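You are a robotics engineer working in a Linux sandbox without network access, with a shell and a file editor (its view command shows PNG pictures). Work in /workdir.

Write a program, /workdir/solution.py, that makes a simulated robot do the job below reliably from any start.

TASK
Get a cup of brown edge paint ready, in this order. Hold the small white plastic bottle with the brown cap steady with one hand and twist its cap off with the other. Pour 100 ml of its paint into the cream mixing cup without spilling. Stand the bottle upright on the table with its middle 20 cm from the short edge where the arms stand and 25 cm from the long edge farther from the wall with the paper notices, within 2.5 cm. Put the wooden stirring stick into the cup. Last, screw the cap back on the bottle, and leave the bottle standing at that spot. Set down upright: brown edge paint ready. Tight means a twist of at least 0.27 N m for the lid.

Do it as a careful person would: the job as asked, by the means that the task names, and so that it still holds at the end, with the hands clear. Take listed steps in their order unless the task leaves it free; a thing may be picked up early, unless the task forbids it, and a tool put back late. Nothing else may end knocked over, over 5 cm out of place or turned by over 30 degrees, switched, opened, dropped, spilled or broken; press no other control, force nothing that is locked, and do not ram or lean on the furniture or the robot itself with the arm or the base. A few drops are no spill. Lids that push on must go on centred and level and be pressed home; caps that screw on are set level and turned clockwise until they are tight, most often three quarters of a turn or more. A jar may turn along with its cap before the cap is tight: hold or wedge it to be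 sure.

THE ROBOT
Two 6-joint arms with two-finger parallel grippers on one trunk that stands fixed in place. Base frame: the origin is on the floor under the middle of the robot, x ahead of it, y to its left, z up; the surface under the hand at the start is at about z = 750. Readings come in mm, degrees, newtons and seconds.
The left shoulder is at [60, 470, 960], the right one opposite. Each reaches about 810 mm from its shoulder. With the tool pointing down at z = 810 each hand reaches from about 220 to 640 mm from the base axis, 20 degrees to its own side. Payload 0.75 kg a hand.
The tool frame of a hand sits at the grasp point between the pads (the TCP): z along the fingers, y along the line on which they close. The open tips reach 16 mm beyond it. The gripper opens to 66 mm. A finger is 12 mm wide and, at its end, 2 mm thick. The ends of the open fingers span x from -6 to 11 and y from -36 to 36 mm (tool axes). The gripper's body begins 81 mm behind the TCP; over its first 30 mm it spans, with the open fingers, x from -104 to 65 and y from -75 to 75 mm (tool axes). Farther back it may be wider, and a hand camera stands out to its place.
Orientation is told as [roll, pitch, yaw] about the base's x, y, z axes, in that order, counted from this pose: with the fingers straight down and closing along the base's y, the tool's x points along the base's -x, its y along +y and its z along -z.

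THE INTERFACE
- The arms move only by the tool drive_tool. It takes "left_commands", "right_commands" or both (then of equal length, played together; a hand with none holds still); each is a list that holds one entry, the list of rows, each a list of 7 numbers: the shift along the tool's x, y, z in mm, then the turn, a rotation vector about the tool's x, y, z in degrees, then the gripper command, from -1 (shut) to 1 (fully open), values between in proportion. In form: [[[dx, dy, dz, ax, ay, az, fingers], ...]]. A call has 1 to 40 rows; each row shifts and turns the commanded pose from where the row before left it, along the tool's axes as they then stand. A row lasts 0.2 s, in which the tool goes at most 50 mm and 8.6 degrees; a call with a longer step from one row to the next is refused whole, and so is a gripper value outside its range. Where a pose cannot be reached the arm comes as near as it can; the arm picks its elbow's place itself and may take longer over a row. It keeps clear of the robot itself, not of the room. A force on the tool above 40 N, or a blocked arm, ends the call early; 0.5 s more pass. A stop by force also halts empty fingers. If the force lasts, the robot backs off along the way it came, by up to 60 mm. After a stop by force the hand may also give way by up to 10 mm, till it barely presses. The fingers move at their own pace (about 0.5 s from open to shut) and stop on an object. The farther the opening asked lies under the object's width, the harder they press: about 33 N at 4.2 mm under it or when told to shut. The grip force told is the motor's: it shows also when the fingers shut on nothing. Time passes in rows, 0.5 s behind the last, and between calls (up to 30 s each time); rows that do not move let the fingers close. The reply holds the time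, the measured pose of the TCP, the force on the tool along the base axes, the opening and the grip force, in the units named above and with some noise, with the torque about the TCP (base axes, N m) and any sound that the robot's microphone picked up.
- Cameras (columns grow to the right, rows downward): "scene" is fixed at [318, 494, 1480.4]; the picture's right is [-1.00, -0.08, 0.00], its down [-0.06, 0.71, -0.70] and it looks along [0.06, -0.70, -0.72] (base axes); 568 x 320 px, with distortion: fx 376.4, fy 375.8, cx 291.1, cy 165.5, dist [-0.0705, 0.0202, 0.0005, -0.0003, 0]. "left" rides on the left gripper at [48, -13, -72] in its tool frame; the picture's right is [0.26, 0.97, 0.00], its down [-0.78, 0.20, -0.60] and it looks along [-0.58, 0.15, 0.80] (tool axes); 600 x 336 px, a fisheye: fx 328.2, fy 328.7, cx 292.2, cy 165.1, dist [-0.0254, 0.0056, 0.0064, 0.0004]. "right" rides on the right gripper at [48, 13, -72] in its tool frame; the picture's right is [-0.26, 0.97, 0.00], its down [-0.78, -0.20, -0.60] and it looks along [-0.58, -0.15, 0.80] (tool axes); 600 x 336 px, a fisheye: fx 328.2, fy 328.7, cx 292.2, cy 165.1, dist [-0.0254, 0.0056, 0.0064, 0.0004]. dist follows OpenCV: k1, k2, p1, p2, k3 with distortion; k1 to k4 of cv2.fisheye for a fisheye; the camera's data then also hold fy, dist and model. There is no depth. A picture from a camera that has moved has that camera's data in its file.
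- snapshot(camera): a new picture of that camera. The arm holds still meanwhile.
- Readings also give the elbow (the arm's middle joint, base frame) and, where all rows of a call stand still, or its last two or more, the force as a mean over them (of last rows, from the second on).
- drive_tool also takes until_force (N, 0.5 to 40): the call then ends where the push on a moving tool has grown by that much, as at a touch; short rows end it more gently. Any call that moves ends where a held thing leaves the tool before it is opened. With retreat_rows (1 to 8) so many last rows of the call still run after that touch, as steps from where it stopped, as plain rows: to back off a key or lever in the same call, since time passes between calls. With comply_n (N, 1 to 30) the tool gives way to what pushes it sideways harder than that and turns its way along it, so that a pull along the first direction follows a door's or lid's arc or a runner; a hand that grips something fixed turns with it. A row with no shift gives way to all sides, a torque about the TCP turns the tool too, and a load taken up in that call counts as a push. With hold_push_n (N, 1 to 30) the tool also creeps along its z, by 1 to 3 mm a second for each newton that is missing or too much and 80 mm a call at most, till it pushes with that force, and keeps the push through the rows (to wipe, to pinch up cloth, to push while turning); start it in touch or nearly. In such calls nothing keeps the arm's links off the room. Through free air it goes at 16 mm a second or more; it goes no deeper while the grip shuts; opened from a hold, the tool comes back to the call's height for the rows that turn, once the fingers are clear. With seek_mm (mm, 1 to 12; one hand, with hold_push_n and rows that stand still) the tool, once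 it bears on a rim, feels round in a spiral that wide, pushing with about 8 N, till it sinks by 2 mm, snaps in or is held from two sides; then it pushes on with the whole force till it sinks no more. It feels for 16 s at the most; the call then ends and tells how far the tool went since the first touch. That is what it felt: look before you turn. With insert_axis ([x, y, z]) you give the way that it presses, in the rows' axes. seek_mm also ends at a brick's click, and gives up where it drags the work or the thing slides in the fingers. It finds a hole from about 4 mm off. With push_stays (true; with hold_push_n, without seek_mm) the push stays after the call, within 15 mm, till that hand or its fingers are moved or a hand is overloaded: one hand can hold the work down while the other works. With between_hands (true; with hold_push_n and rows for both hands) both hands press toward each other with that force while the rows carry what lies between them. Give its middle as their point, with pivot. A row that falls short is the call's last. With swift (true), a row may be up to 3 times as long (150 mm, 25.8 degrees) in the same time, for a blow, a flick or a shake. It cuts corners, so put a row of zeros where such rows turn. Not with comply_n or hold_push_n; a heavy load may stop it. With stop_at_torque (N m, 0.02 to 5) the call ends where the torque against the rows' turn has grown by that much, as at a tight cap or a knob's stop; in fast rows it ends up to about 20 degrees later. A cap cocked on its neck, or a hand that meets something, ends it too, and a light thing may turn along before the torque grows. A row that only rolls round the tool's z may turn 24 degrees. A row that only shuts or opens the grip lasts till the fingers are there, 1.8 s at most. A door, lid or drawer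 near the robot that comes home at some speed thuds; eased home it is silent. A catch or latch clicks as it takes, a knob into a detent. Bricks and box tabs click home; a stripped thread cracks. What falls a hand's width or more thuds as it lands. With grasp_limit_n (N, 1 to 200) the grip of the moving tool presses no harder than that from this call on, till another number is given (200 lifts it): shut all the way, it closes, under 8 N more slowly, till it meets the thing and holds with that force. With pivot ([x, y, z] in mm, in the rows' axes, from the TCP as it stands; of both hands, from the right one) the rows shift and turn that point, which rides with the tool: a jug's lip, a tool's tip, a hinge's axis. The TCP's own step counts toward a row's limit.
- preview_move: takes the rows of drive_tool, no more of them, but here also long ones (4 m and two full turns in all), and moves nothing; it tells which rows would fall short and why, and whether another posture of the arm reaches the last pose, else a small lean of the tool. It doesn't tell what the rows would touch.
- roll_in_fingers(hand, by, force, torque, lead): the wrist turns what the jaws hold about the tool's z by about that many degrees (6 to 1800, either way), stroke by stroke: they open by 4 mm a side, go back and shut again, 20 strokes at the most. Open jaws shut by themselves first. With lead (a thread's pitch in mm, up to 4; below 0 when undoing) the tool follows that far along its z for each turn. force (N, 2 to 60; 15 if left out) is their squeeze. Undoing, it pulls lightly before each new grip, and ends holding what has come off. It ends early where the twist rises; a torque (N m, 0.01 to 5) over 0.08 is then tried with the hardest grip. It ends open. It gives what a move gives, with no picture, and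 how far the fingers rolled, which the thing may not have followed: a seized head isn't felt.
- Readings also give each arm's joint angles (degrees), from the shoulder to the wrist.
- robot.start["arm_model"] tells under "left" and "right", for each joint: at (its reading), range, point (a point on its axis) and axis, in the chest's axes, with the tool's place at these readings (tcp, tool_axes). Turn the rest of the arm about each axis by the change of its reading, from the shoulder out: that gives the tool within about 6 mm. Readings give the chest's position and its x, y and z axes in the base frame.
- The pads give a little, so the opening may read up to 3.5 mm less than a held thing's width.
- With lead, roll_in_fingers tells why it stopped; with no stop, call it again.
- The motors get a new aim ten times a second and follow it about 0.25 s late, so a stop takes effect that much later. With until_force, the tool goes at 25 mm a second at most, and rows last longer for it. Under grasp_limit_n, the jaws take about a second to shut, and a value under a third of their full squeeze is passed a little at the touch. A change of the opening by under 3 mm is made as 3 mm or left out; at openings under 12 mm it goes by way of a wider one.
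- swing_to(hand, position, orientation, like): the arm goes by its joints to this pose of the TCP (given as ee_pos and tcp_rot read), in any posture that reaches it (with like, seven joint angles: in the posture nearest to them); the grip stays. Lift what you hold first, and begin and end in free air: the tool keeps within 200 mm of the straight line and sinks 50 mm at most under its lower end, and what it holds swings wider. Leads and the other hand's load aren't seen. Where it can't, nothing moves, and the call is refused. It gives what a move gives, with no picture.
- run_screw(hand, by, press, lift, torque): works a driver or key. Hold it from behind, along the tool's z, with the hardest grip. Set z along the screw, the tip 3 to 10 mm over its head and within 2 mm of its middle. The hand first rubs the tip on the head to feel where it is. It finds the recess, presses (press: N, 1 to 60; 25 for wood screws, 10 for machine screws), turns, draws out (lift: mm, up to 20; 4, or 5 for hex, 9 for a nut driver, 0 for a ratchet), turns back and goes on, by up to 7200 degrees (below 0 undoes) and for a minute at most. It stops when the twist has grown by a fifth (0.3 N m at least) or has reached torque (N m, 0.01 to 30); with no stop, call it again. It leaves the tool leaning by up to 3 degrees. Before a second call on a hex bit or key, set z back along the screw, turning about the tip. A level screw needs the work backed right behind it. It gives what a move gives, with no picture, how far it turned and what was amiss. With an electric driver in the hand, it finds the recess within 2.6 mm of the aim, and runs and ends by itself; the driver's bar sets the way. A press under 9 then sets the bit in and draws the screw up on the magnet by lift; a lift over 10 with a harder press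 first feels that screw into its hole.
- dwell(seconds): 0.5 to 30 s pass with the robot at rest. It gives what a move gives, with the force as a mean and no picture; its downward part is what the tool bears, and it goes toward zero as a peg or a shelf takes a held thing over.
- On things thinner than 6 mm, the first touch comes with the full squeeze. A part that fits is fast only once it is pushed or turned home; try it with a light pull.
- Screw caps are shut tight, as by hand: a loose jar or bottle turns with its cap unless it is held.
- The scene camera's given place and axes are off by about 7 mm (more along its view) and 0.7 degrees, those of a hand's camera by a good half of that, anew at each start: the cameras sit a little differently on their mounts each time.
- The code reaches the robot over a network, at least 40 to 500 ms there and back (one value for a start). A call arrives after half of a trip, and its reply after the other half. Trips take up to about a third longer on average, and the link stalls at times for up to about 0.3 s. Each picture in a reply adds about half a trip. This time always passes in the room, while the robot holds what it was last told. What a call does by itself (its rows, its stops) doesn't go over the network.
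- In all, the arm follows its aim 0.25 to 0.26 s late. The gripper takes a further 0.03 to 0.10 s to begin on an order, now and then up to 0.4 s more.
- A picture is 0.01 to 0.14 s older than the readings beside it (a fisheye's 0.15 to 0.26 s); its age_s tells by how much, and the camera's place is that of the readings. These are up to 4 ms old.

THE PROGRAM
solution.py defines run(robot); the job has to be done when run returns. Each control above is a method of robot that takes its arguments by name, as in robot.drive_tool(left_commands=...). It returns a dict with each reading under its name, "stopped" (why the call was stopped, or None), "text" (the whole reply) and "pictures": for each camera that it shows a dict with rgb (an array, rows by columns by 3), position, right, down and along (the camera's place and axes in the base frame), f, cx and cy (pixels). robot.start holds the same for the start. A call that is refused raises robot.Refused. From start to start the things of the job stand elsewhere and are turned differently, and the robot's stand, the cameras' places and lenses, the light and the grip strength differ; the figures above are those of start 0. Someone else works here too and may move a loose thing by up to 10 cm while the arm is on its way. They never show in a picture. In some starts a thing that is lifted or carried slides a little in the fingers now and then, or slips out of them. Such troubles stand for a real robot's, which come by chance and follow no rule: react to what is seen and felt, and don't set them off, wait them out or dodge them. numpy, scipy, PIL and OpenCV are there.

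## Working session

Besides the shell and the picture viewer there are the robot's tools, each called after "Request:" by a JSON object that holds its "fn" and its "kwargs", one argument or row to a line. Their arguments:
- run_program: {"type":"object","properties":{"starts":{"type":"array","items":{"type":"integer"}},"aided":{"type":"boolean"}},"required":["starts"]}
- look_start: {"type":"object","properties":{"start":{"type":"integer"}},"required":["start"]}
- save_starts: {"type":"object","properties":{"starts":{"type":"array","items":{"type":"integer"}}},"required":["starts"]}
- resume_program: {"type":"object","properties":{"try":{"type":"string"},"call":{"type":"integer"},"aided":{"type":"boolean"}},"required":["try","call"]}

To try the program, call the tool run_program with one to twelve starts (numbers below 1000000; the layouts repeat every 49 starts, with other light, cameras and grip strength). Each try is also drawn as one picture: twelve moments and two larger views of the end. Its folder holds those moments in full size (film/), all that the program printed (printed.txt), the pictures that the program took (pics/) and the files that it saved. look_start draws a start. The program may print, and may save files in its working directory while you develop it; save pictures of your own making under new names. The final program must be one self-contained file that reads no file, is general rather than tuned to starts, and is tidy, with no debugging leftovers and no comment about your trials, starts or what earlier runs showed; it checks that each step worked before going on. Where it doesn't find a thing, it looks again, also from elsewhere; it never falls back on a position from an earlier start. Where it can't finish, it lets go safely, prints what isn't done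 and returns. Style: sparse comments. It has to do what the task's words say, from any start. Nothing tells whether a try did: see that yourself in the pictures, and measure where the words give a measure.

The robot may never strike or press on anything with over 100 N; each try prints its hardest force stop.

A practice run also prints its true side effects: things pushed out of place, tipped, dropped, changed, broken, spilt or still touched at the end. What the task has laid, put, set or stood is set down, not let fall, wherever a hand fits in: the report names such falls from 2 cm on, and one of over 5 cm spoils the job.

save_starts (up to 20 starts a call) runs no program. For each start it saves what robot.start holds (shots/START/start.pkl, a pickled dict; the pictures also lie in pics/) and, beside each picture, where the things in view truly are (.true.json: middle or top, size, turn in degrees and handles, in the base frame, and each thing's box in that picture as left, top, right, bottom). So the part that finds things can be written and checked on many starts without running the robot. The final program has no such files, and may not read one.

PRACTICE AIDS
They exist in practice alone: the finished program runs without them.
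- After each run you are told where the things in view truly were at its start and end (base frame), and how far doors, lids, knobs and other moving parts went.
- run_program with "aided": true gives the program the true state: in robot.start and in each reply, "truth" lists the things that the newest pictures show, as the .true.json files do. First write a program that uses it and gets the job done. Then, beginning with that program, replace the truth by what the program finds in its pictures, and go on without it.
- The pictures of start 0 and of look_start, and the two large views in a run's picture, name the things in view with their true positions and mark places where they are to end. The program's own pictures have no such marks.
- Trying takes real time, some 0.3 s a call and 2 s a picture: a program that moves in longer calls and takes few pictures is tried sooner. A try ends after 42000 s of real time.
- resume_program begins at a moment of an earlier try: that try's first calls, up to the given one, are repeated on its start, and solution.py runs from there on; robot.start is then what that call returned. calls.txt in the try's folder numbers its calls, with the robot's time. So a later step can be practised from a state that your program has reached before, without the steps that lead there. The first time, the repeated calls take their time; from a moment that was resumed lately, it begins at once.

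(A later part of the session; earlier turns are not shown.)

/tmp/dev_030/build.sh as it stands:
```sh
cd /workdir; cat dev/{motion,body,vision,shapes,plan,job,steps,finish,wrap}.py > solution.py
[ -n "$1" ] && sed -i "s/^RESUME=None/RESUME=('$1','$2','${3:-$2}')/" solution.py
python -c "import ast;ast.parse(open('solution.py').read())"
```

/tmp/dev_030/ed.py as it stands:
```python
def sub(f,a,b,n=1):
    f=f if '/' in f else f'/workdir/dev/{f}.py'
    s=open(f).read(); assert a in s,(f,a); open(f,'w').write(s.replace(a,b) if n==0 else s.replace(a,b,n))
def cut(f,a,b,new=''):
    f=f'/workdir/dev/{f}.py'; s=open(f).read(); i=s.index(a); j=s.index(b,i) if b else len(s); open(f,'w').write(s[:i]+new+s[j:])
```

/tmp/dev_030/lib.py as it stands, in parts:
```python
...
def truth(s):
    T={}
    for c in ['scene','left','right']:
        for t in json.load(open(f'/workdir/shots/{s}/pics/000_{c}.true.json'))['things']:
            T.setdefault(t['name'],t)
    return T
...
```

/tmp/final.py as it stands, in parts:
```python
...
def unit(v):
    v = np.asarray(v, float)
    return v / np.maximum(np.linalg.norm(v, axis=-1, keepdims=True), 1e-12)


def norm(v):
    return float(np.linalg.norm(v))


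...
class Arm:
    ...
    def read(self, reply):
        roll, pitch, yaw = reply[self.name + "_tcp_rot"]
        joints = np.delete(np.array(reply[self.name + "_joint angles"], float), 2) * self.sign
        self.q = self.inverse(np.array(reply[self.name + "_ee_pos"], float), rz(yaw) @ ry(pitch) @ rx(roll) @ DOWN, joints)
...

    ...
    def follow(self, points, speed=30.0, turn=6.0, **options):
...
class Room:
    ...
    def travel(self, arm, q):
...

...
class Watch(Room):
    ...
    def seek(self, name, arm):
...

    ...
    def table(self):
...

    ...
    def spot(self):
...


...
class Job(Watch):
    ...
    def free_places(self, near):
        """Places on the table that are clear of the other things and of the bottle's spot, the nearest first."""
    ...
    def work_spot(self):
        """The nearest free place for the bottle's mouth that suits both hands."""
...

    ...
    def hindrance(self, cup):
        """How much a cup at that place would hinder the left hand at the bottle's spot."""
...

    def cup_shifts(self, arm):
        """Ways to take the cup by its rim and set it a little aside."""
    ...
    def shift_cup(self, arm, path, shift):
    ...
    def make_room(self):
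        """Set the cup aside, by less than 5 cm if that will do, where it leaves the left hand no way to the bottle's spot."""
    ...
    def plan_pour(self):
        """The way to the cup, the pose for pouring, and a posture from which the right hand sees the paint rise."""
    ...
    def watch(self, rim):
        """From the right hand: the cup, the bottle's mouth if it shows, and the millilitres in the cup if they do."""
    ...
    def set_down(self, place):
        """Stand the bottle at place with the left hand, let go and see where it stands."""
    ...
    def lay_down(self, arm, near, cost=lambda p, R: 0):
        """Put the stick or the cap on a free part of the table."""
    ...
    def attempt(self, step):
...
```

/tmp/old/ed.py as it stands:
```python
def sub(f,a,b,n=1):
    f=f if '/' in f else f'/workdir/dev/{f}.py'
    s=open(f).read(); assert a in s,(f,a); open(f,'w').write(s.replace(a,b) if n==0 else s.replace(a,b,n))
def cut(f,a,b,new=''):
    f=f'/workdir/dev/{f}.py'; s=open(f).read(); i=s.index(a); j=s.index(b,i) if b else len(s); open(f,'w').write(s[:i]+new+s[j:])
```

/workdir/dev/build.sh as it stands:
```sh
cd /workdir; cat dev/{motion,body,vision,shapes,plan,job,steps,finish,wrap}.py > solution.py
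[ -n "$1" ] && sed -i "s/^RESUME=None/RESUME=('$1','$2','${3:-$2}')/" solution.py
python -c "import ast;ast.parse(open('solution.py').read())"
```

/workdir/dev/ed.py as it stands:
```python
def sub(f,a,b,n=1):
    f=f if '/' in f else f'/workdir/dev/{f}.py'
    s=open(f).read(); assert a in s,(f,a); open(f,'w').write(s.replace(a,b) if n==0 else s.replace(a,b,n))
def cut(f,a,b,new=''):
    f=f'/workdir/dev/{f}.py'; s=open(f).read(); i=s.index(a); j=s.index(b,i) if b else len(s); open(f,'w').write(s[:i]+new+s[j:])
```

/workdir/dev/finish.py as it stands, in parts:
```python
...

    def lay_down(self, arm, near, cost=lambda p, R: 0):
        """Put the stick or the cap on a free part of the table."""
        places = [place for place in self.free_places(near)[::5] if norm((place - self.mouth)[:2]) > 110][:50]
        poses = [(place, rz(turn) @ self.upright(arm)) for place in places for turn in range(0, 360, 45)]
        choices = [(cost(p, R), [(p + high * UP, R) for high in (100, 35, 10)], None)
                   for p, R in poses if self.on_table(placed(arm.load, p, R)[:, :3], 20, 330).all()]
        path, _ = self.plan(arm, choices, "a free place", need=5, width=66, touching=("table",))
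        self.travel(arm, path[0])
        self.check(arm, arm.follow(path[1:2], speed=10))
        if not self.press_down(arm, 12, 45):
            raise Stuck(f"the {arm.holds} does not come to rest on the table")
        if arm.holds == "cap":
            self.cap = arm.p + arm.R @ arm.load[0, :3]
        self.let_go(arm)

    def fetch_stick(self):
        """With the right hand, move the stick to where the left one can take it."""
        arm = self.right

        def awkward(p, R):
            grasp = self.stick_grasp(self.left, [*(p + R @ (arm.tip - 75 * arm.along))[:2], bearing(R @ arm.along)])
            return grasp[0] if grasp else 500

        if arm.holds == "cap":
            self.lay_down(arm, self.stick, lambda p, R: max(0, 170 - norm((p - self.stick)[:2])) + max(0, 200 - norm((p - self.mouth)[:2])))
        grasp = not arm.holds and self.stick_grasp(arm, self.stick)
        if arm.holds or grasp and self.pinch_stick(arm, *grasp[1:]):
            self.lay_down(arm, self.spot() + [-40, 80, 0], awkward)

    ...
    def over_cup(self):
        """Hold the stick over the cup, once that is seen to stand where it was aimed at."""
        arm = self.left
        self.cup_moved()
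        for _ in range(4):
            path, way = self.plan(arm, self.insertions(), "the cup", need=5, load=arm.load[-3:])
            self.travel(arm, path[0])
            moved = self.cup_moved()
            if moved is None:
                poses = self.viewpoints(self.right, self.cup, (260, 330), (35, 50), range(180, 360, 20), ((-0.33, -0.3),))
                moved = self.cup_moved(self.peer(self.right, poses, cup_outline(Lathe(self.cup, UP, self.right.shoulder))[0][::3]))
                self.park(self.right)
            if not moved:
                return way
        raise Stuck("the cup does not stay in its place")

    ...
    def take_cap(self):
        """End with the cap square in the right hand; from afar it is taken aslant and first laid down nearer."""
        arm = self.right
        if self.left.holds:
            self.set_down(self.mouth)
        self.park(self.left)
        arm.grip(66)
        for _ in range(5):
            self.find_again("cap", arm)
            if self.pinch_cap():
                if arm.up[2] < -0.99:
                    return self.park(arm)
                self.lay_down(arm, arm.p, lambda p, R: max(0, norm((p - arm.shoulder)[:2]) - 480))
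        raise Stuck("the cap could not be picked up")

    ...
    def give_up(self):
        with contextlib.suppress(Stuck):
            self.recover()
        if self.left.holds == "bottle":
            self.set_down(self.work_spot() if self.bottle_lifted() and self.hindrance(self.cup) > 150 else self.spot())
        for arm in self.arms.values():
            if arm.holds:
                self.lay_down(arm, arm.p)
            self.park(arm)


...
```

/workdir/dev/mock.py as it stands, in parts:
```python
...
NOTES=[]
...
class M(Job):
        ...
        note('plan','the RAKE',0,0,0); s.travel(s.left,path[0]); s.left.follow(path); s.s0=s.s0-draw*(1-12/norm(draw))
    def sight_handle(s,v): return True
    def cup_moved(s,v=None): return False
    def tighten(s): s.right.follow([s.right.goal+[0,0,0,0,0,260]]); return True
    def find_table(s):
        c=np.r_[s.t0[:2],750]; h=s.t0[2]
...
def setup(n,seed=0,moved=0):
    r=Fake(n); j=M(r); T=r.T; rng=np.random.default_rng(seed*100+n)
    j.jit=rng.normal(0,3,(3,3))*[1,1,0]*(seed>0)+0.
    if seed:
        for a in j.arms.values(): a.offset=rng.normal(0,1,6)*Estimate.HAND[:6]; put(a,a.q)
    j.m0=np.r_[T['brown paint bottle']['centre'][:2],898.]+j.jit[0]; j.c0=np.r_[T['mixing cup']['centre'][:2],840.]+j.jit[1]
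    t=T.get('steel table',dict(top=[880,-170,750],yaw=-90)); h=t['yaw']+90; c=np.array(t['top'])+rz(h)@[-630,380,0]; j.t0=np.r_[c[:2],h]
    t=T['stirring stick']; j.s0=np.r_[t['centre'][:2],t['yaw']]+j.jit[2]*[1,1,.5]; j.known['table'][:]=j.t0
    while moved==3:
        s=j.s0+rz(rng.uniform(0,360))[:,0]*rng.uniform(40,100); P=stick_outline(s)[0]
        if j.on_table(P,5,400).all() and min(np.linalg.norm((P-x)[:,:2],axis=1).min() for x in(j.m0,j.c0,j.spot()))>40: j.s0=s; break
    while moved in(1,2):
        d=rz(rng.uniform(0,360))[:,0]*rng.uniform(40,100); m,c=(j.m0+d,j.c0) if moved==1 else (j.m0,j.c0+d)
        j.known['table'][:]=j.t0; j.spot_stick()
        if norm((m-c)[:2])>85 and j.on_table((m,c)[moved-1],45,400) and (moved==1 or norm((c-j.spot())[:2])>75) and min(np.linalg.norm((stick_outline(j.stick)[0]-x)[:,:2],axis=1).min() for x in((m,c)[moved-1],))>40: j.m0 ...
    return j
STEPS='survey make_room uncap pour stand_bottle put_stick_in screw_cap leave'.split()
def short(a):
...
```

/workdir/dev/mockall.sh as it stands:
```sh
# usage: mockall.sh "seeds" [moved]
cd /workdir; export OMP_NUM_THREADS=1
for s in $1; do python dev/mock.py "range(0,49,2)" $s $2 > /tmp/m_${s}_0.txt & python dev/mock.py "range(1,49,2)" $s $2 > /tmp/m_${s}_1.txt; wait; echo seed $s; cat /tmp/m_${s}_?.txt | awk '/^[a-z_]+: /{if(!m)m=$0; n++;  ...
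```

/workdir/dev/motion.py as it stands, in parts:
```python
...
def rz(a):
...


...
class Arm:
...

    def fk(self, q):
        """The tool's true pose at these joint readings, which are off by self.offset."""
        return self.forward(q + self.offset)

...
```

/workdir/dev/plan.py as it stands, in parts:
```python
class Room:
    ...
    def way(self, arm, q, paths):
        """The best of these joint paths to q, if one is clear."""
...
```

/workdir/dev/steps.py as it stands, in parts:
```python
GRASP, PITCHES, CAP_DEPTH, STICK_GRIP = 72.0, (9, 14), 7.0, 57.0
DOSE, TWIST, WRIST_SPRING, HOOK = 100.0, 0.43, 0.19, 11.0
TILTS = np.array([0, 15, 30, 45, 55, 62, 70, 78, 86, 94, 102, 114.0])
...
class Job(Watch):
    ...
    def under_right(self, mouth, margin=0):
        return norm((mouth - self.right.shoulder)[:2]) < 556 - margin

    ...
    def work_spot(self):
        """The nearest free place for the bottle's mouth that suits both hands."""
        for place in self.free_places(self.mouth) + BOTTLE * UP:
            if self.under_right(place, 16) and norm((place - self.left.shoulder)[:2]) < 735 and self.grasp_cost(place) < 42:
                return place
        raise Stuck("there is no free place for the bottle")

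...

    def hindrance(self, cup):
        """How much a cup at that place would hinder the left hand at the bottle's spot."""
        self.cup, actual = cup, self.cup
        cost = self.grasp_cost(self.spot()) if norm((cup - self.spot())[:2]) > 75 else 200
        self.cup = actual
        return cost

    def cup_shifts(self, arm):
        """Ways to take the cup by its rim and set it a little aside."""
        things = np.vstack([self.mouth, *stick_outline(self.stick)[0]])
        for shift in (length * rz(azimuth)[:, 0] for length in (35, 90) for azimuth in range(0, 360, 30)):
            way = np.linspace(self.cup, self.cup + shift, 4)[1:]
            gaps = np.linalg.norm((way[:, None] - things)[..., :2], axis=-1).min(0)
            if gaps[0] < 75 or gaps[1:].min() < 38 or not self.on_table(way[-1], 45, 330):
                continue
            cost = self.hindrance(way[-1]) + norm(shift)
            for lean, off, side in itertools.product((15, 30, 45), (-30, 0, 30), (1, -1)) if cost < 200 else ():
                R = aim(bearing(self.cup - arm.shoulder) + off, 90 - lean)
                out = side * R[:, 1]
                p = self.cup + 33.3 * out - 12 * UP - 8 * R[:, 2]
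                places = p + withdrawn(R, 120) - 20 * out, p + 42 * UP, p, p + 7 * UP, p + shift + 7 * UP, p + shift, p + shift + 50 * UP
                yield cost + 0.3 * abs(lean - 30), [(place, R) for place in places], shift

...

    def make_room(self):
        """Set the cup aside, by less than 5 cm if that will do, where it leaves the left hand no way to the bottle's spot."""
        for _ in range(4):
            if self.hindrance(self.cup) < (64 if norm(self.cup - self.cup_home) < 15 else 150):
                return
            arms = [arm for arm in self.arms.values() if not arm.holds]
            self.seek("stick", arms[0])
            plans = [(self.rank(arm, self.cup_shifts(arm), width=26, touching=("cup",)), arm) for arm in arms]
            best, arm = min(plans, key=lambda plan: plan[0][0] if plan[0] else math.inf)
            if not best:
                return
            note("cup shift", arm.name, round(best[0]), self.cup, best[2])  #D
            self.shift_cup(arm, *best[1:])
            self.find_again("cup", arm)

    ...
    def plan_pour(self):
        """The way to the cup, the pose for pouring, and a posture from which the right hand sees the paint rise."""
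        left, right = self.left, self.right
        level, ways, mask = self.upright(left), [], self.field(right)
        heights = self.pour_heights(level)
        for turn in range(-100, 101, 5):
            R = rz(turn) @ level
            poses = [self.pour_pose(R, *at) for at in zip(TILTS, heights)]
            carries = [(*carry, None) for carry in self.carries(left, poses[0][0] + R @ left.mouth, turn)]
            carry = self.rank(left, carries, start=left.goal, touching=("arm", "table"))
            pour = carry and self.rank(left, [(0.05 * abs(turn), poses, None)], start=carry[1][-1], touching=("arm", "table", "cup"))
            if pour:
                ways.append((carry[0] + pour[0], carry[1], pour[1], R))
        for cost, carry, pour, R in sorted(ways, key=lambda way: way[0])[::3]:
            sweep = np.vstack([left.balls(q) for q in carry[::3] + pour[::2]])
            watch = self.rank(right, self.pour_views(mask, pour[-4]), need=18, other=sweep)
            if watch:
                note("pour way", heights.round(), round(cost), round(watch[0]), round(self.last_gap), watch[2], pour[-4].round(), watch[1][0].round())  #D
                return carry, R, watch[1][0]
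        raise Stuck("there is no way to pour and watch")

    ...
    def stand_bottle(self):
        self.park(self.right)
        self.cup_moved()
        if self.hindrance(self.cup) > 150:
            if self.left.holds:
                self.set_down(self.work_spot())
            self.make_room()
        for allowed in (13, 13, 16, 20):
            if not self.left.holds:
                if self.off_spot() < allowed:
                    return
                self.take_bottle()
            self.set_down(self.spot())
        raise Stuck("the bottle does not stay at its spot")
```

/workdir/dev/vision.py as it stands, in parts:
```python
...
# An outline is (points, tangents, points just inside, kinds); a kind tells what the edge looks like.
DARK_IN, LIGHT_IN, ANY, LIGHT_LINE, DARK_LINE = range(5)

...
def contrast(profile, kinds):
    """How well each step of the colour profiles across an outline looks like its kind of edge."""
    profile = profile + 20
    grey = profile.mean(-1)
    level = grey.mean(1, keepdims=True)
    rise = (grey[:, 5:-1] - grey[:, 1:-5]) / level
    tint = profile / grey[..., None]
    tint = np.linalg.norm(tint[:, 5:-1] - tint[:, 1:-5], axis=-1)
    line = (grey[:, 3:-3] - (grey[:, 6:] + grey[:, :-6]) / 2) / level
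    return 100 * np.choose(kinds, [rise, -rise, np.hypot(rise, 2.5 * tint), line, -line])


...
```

```bash
cd /workdir; cat > /tmp/t.py <<'EOF'
import sys; sys.argv=['x']; __name__='m'; exec(open('/workdir/dev/mock.py').read())
print(sorted(round(norm((np.array(truth(n)['mixing cup']['centre'])-[60,470,0])[:2])) for n in range(49))[-8:])
import copy
for n in (18,9):
  j=setup(n,1,0)
  for s in STEPS[:3]: j.attempt(getattr(j,s))
  for b in (-30,-40,-50,-60,-70):
    out=[]
    for d in range(730,820,10):
        j.cup=np.r_[(j.left.shoulder+d*rz(b)[:,0])[:2],840]; NOTES.clear()
        try: j.plan_pour(); out.append(NOTES[-1][2])
        except Stuck: out.append('-')
    print(n,b,j.cup[:2].round(),out)
EOF
timeout 300 python /tmp/t.py
```

```text
[723, 726, 726, 735, 739, 743, 758, 766]
18 -30 [761.  65.] [57, '-', '-', '-', '-', '-', '-', '-', '-']
18 -40 [680. -51.] [33, 37, 40, 45, '-', '-', '-', '-', '-']
18 -50 [ 581. -150.] [52, 55, 59, 54, '-', '-', '-', '-', '-']
18 -60 [ 465. -231.] [52, 56, 60, 65, '-', '-', '-', '-', '-']
18 -70 [ 337. -291.] ['-', '-', '-', '-', '-', '-', '-', '-', '-']
9 -30 [761.  65.] [48, 41, '-', '-', '-', '-', '-', '-', '-']
9 -40 [680. -51.] [26, 29, 33, 40, 51, '-', '-', '-', '-']
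9 -50 [ 581. -150.] [25, 28, 33, 41, 50, '-', '-', '-', '-']
9 -60 [ 465. -231.] [30, 31, 34, 41, 51, '-', '-', '-', '-']
9 -70 [ 337. -291.] ['-', '-', '-', '-', '-', '-', '-', '-', '-']
```

```bash
cd /workdir; cat > /tmp/e9.py <<'EOF'
import sys; sys.path.insert(0,'/workdir/dev')
from ed import *
sub('vision','DARK_IN, LIGHT_IN, ANY, LIGHT_LINE, DARK_LINE = range(5)','DARK_IN, LIGHT_IN, ANY, DARK_LINE = range(4)')
sub('vision','2.5 * tint), line, -line])','2.5 * tint), -line])')
sub('steps','for cost, carry, pour, R in sorted(ways','for _, carry, pour, R in sorted(ways')
sub('steps','heights.round(), round(cost), round(watch[0])','heights.round(), round(_), round(watch[0])')
sub('motion','''    def fk(self, q):''','''    def span(self, point):
        return norm((point - self.shoulder)[:2])

    def fk(self, q):''')
sub('steps','norm((mouth - self.right.shoulder)[:2]) < 556','self.right.span(mouth) < 556')
sub('steps','norm((place - self.left.shoulder)[:2]) < 735','self.left.span(place) < 735')
sub('finish','max(0, norm((p - arm.shoulder)[:2]) - 480)','max(0, arm.span(p) - 480)')
sub('steps','DOSE, TWIST, WRIST_SPRING, HOOK = 100.0, 0.43, 0.19, 11.0','DOSE, POUR_SPAN, TWIST, WRIST_SPRING, HOOK = 100.0, 760.0, 0.43, 0.19, 11.0')
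sub('steps','''    def hindrance(self, cup):
        """How much a cup at that place would hinder the left hand at the bottle's spot."""
''','''    def hindrance(self, cup, span=math.inf):
        """How much a cup at that place would hinder the left hand: at the bottle's spot, or by standing beyond its span."""
''')
sub('steps','if norm((cup - self.spot())[:2]) > 75 else 200','if norm((cup - self.spot())[:2]) > 75 and self.left.span(cup) < span else 200')
sub('steps','def cup_shifts(self, arm):','def cup_shifts(self, arm, span):')
sub('steps','cost = self.hindrance(way[-1]) + norm(shift)','cost = self.hindrance(way[-1], span) + norm(shift) + 0.5 * max(0, self.left.span(way[-1]) - 720)')
cut('steps','    def make_room(self):','            self.seek("stick", arms[0])','''    def make_room(self, span=POUR_SPAN):
        """Shift the cup, by less than 5 cm if that will do, where it bars the way to the bottle's spot or stands too far to pour into."""
        for _ in range(4):
            if self.hindrance(self.cup, span) < (64 if norm(self.cup - self.cup_home) < 15 else 150):
                return
            if self.left.holds and self.right.holds:
                self.lay_cap_aside(self.cup)
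            arms = [arm for arm in self.arms.values() if not arm.holds]
''')
sub('steps','self.cup_shifts(arm), width','self.cup_shifts(arm, span), width')
sub('steps','''        for _ in range(4):
            carry, R, q = self.plan_pour()''','''        for _ in range(4):
            if self.left.span(self.cup) > POUR_SPAN + 5 - 15 * self.setbacks:
                self.make_room(POUR_SPAN - 15 * self.setbacks)
            carry, R, q = self.plan_pour()''')
sub('steps','''                self.set_down(self.work_spot())
            self.make_room()''','''                self.set_down(self.work_spot())
            self.make_room(math.inf)''')
sub('finish','''    def fetch_stick(self):''','''    def lay_cap_aside(self, work):
        self.lay_down(self.right, work, lambda p, R: max(0, 170 - norm((p - work)[:2])) + max(0, 200 - norm((p - self.mouth)[:2])))

    def fetch_stick(self):''')
cut('finish','            self.lay_down(arm, self.stick, lambda','        grasp = not arm.holds','            self.lay_cap_aside(self.stick)\n')
sub('mock',"    def sight_handle(s,v)","    def shift_cup(s,arm,path,shift): s.travel(arm,path[0]); arm.follow(path); s.cup=s.cup+shift\n    def sight_handle(s,v)")
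sub('mock',"    def cup_moved(s,v=None): return False","""    def cup_moved(s,v=None):
        if getattr(s,'late',None) is not None and not s.capped: s.cup,s.late=s.late,None; return True
        return False""")
sub('mock',"while moved in(1,2):","late,c00=moved==4,j.c0.copy(); moved=2 if late else moved\n    while moved in(1,2):")
sub('mock',"    return j\n","    if late: j.late,j.c0=j.c0,c00\n    return j\n")
EOF
python /tmp/e9.py; timeout 550 bash -c 'for m in 2 4 0; do bash dev/mockall.sh "1" $m; cat /tmp/m_1_?.txt | grep -o "^[0-9]* \|CUP [a-z]* [0-9]* \[[^]]*\]" | tr -d "\n" | grep -o "[0-9]* \(CUP[^]]*\]\)\+" | tr "\n" ";" | sed "s/CUP//g;s/  */ /g"; echo; done'
```

```text
seed 1
48 FAIL pour: gave up [ 410. -127.] [698.  -3.] [ 400. -140.] 3 |  << 4 pour: the right hand finds no clear way to a free place
18 right 121 [-45. 78.];26 right 75 [-30. 17.];9 right 134 [-45. 78.];11 right 63 [-17. 30.];37 right 110 [-78. 45.];
seed 1
48 FAIL pour: gave up [ 410. -127.] [698.  -3.] [ 400. -140.] 3 |  << 4 pour: the right hand finds no clear way to a free place
9  6 | CUP right 60 [-17.  30.] place:127/17 CUP right 127 [-45.  78.] CUP right 57 [ 0. 35.] P:34,12/40(315, 210, 6) CARRY:51/15 cap:93/2 << 5 pour: there is no way to pour and watch
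11 FAIL screw_cap: gave up [400. -90.] [539. -91.] [400. -90.] 5 | CUP right 67 [-17.  30.] P:42,23/36(315, 210, 10) CARRY:27/25 << 4 screw_cap: the right hand finds no clear way to the cap
37 FAIL screw_cap: gave up [400. -90.] [548. -54.] [400. -90.] 4 | CUP right 105 [-78.  45.] P:39,22/40(300, 210, 14) CARRY:25/24 << 4 screw_cap: the right hand finds no clear way to the cap
12 left 84 [18. 30.];18 right 128 [-45. 78.];22 right 67 [ 0. 35.];26 right 69 [-30. 17.];9 right 60 [-17. 30.] right 127 [-45. 78.] right 57 [ 0. 35.];11 right 67 [-17. 30.];33 left 93 [18. 30.];37 right 105 [-78. 45.];
seed 1
12 left 84 [18. 30.];22 right 67 [ 0. 35.];9 right 60 [-17. 30.];33 left 93 [18. 30.];
```

```bash
cd /workdir; cat > /tmp/e10.py <<'EOF'
import sys; sys.path.insert(0,'/workdir/dev')
from ed import *
cut('finish','    def lay_down(','        poses = [(place','''    def lay_down(self, arm, cost=lambda p, R: 0):
        """Put the stick or the cap on a free part of the table."""
        places = [place for place in self.free_places(self.spot())[::9] if norm((place - self.mouth)[:2]) > 110]
''')
cut('finish','    def lay_cap_aside(','    def fetch_stick(','''    def lay_cap_aside(self):
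        def crowding(p, _):
            things = self.cup, self.mouth, self.spot(), self.stick
            return 0.1 * self.right.span(p) + sum(max(0, 190 - norm((p - thing)[:2])) for thing in things) / 2

        self.lay_down(self.right, crowding)

''')
sub('finish','self.lay_cap_aside(self.stick)','self.lay_cap_aside()')
sub('steps','self.lay_cap_aside(self.cup)','self.lay_cap_aside()')
sub('finish','self.lay_down(arm, self.spot() + [-40, 80, 0], awkward)','self.lay_down(arm, awkward)')
sub('finish','self.lay_down(arm, arm.p, lambda p, R: max(0, arm.span(p) - 480))','self.lay_cap_aside()')
sub('finish','self.lay_down(arm, arm.p)','self.lay_down(arm)')
sub('finish','''            things = self.cup, self.mouth, self.spot(), self.stick
''','''            things = [thing for thing in (self.cup, self.mouth, self.spot(), self.stick) if thing is not None]
''')
EOF
python /tmp/e10.py; timeout 500 bash -c 'for m in 4 3; do bash dev/mockall.sh "1 2" $m; done' | cut -c1-200
```

```text
seed 1
48 FAIL pour: gave up [ 410. -127.] [698.  -3.] [ 400. -140.] 4 | place:78/40 << 4 pour: there is no way to pour and watch
9 FAIL screw_cap: gave up [450. -90.] [550. -95.] [450. -90.] 5 | CUP right 60 [-17.  30.] place:216/17 CUP right 128 [-45.  78.] P:59,21/40(315, 210, << 4 screw_cap: the right hand finds no clear way
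11 FAIL stand_bottle: gave up [ 308. -224.] [539. -91.] [400. -90.] 5 | place:177/18 CUP right 66 [-17.  30.] P:40,24/40(300, 210, 18) << 4 stand_bottle: the left hand finds no clear way to carry the 
seed 2
44 FAIL screw_cap: gave up [400. -90.] [586. -53.] [400. -90.] 6 | place:132/36 CUP right 119 [-45.  78.] P:39,27/37(285, 210, 14) CARRY:32/19 FETCH:0 << 4 screw_cap: the right hand finds no clear way
46 FAIL pour: gave up [391. -50.] [703. 263.] [559. -64.] 8 | CARRY:9/40 << 4 pour: there is no way to pour and watch
48 FAIL pour: gave up [ 410. -120.] [705.  -4.] [ 400. -140.] 4 | place:64/40 << 4 pour: there is no way to pour and watch
seed 1
seed 2
```

```bash
cd /workdir; cat > /tmp/e11.py <<'EOF'
import sys; sys.path.insert(0,'/workdir/dev')
from ed import *
cut('finish','    def lay_cap_aside(','    def fetch_stick(','''    def lay_cap_aside(self):
        things = np.vstack([self.cup, self.mouth, self.spot(), self.spot() + 110 * unit(self.left.shoulder - self.spot())])

        def crowding(p, _):
            gaps = np.linalg.norm((things - p)[:, :2], axis=1)
            return (np.maximum(0, 170 - gaps) ** 2).sum() / 60 + (0 if self.stick is None else max(0, 130 - norm((p - self.stick)[:2])))

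        self.lay_down(self.right, crowding)

''')
sub('finish','self.free_places(self.spot())[::9]','self.free_places(self.spot())[::7]')
EOF
python /tmp/e11.py; timeout 550 bash -c 'for m in 4 3; do bash dev/mockall.sh "1 2" $m; done' | cut -c1-200; bash dev/build.sh
```

```text
seed 1
48 FAIL pour: gave up [ 410. -127.] [698.  -3.] [ 400. -140.] 4 |  << 4 pour: there is no way to pour and watch
9 FAIL screw_cap: gave up [450. -90.] [550. -60.] [450. -90.] 5 | CUP right 60 [-17.  30.] place:271/27 CUP right 127 [-45.  78.] CUP right 51 [ 0. 35 << 6 pour: there is no way to pour and watch
seed 2
46 FAIL pour: gave up [391. -50.] [703. 263.] [559. -64.] 8 | CARRY:9/40 << 4 pour: there is no way to pour and watch
48 FAIL pour: gave up [ 410. -120.] [705.  -4.] [ 400. -140.] 4 |  << 4 pour: there is no way to pour and watch
seed 1
seed 2
```

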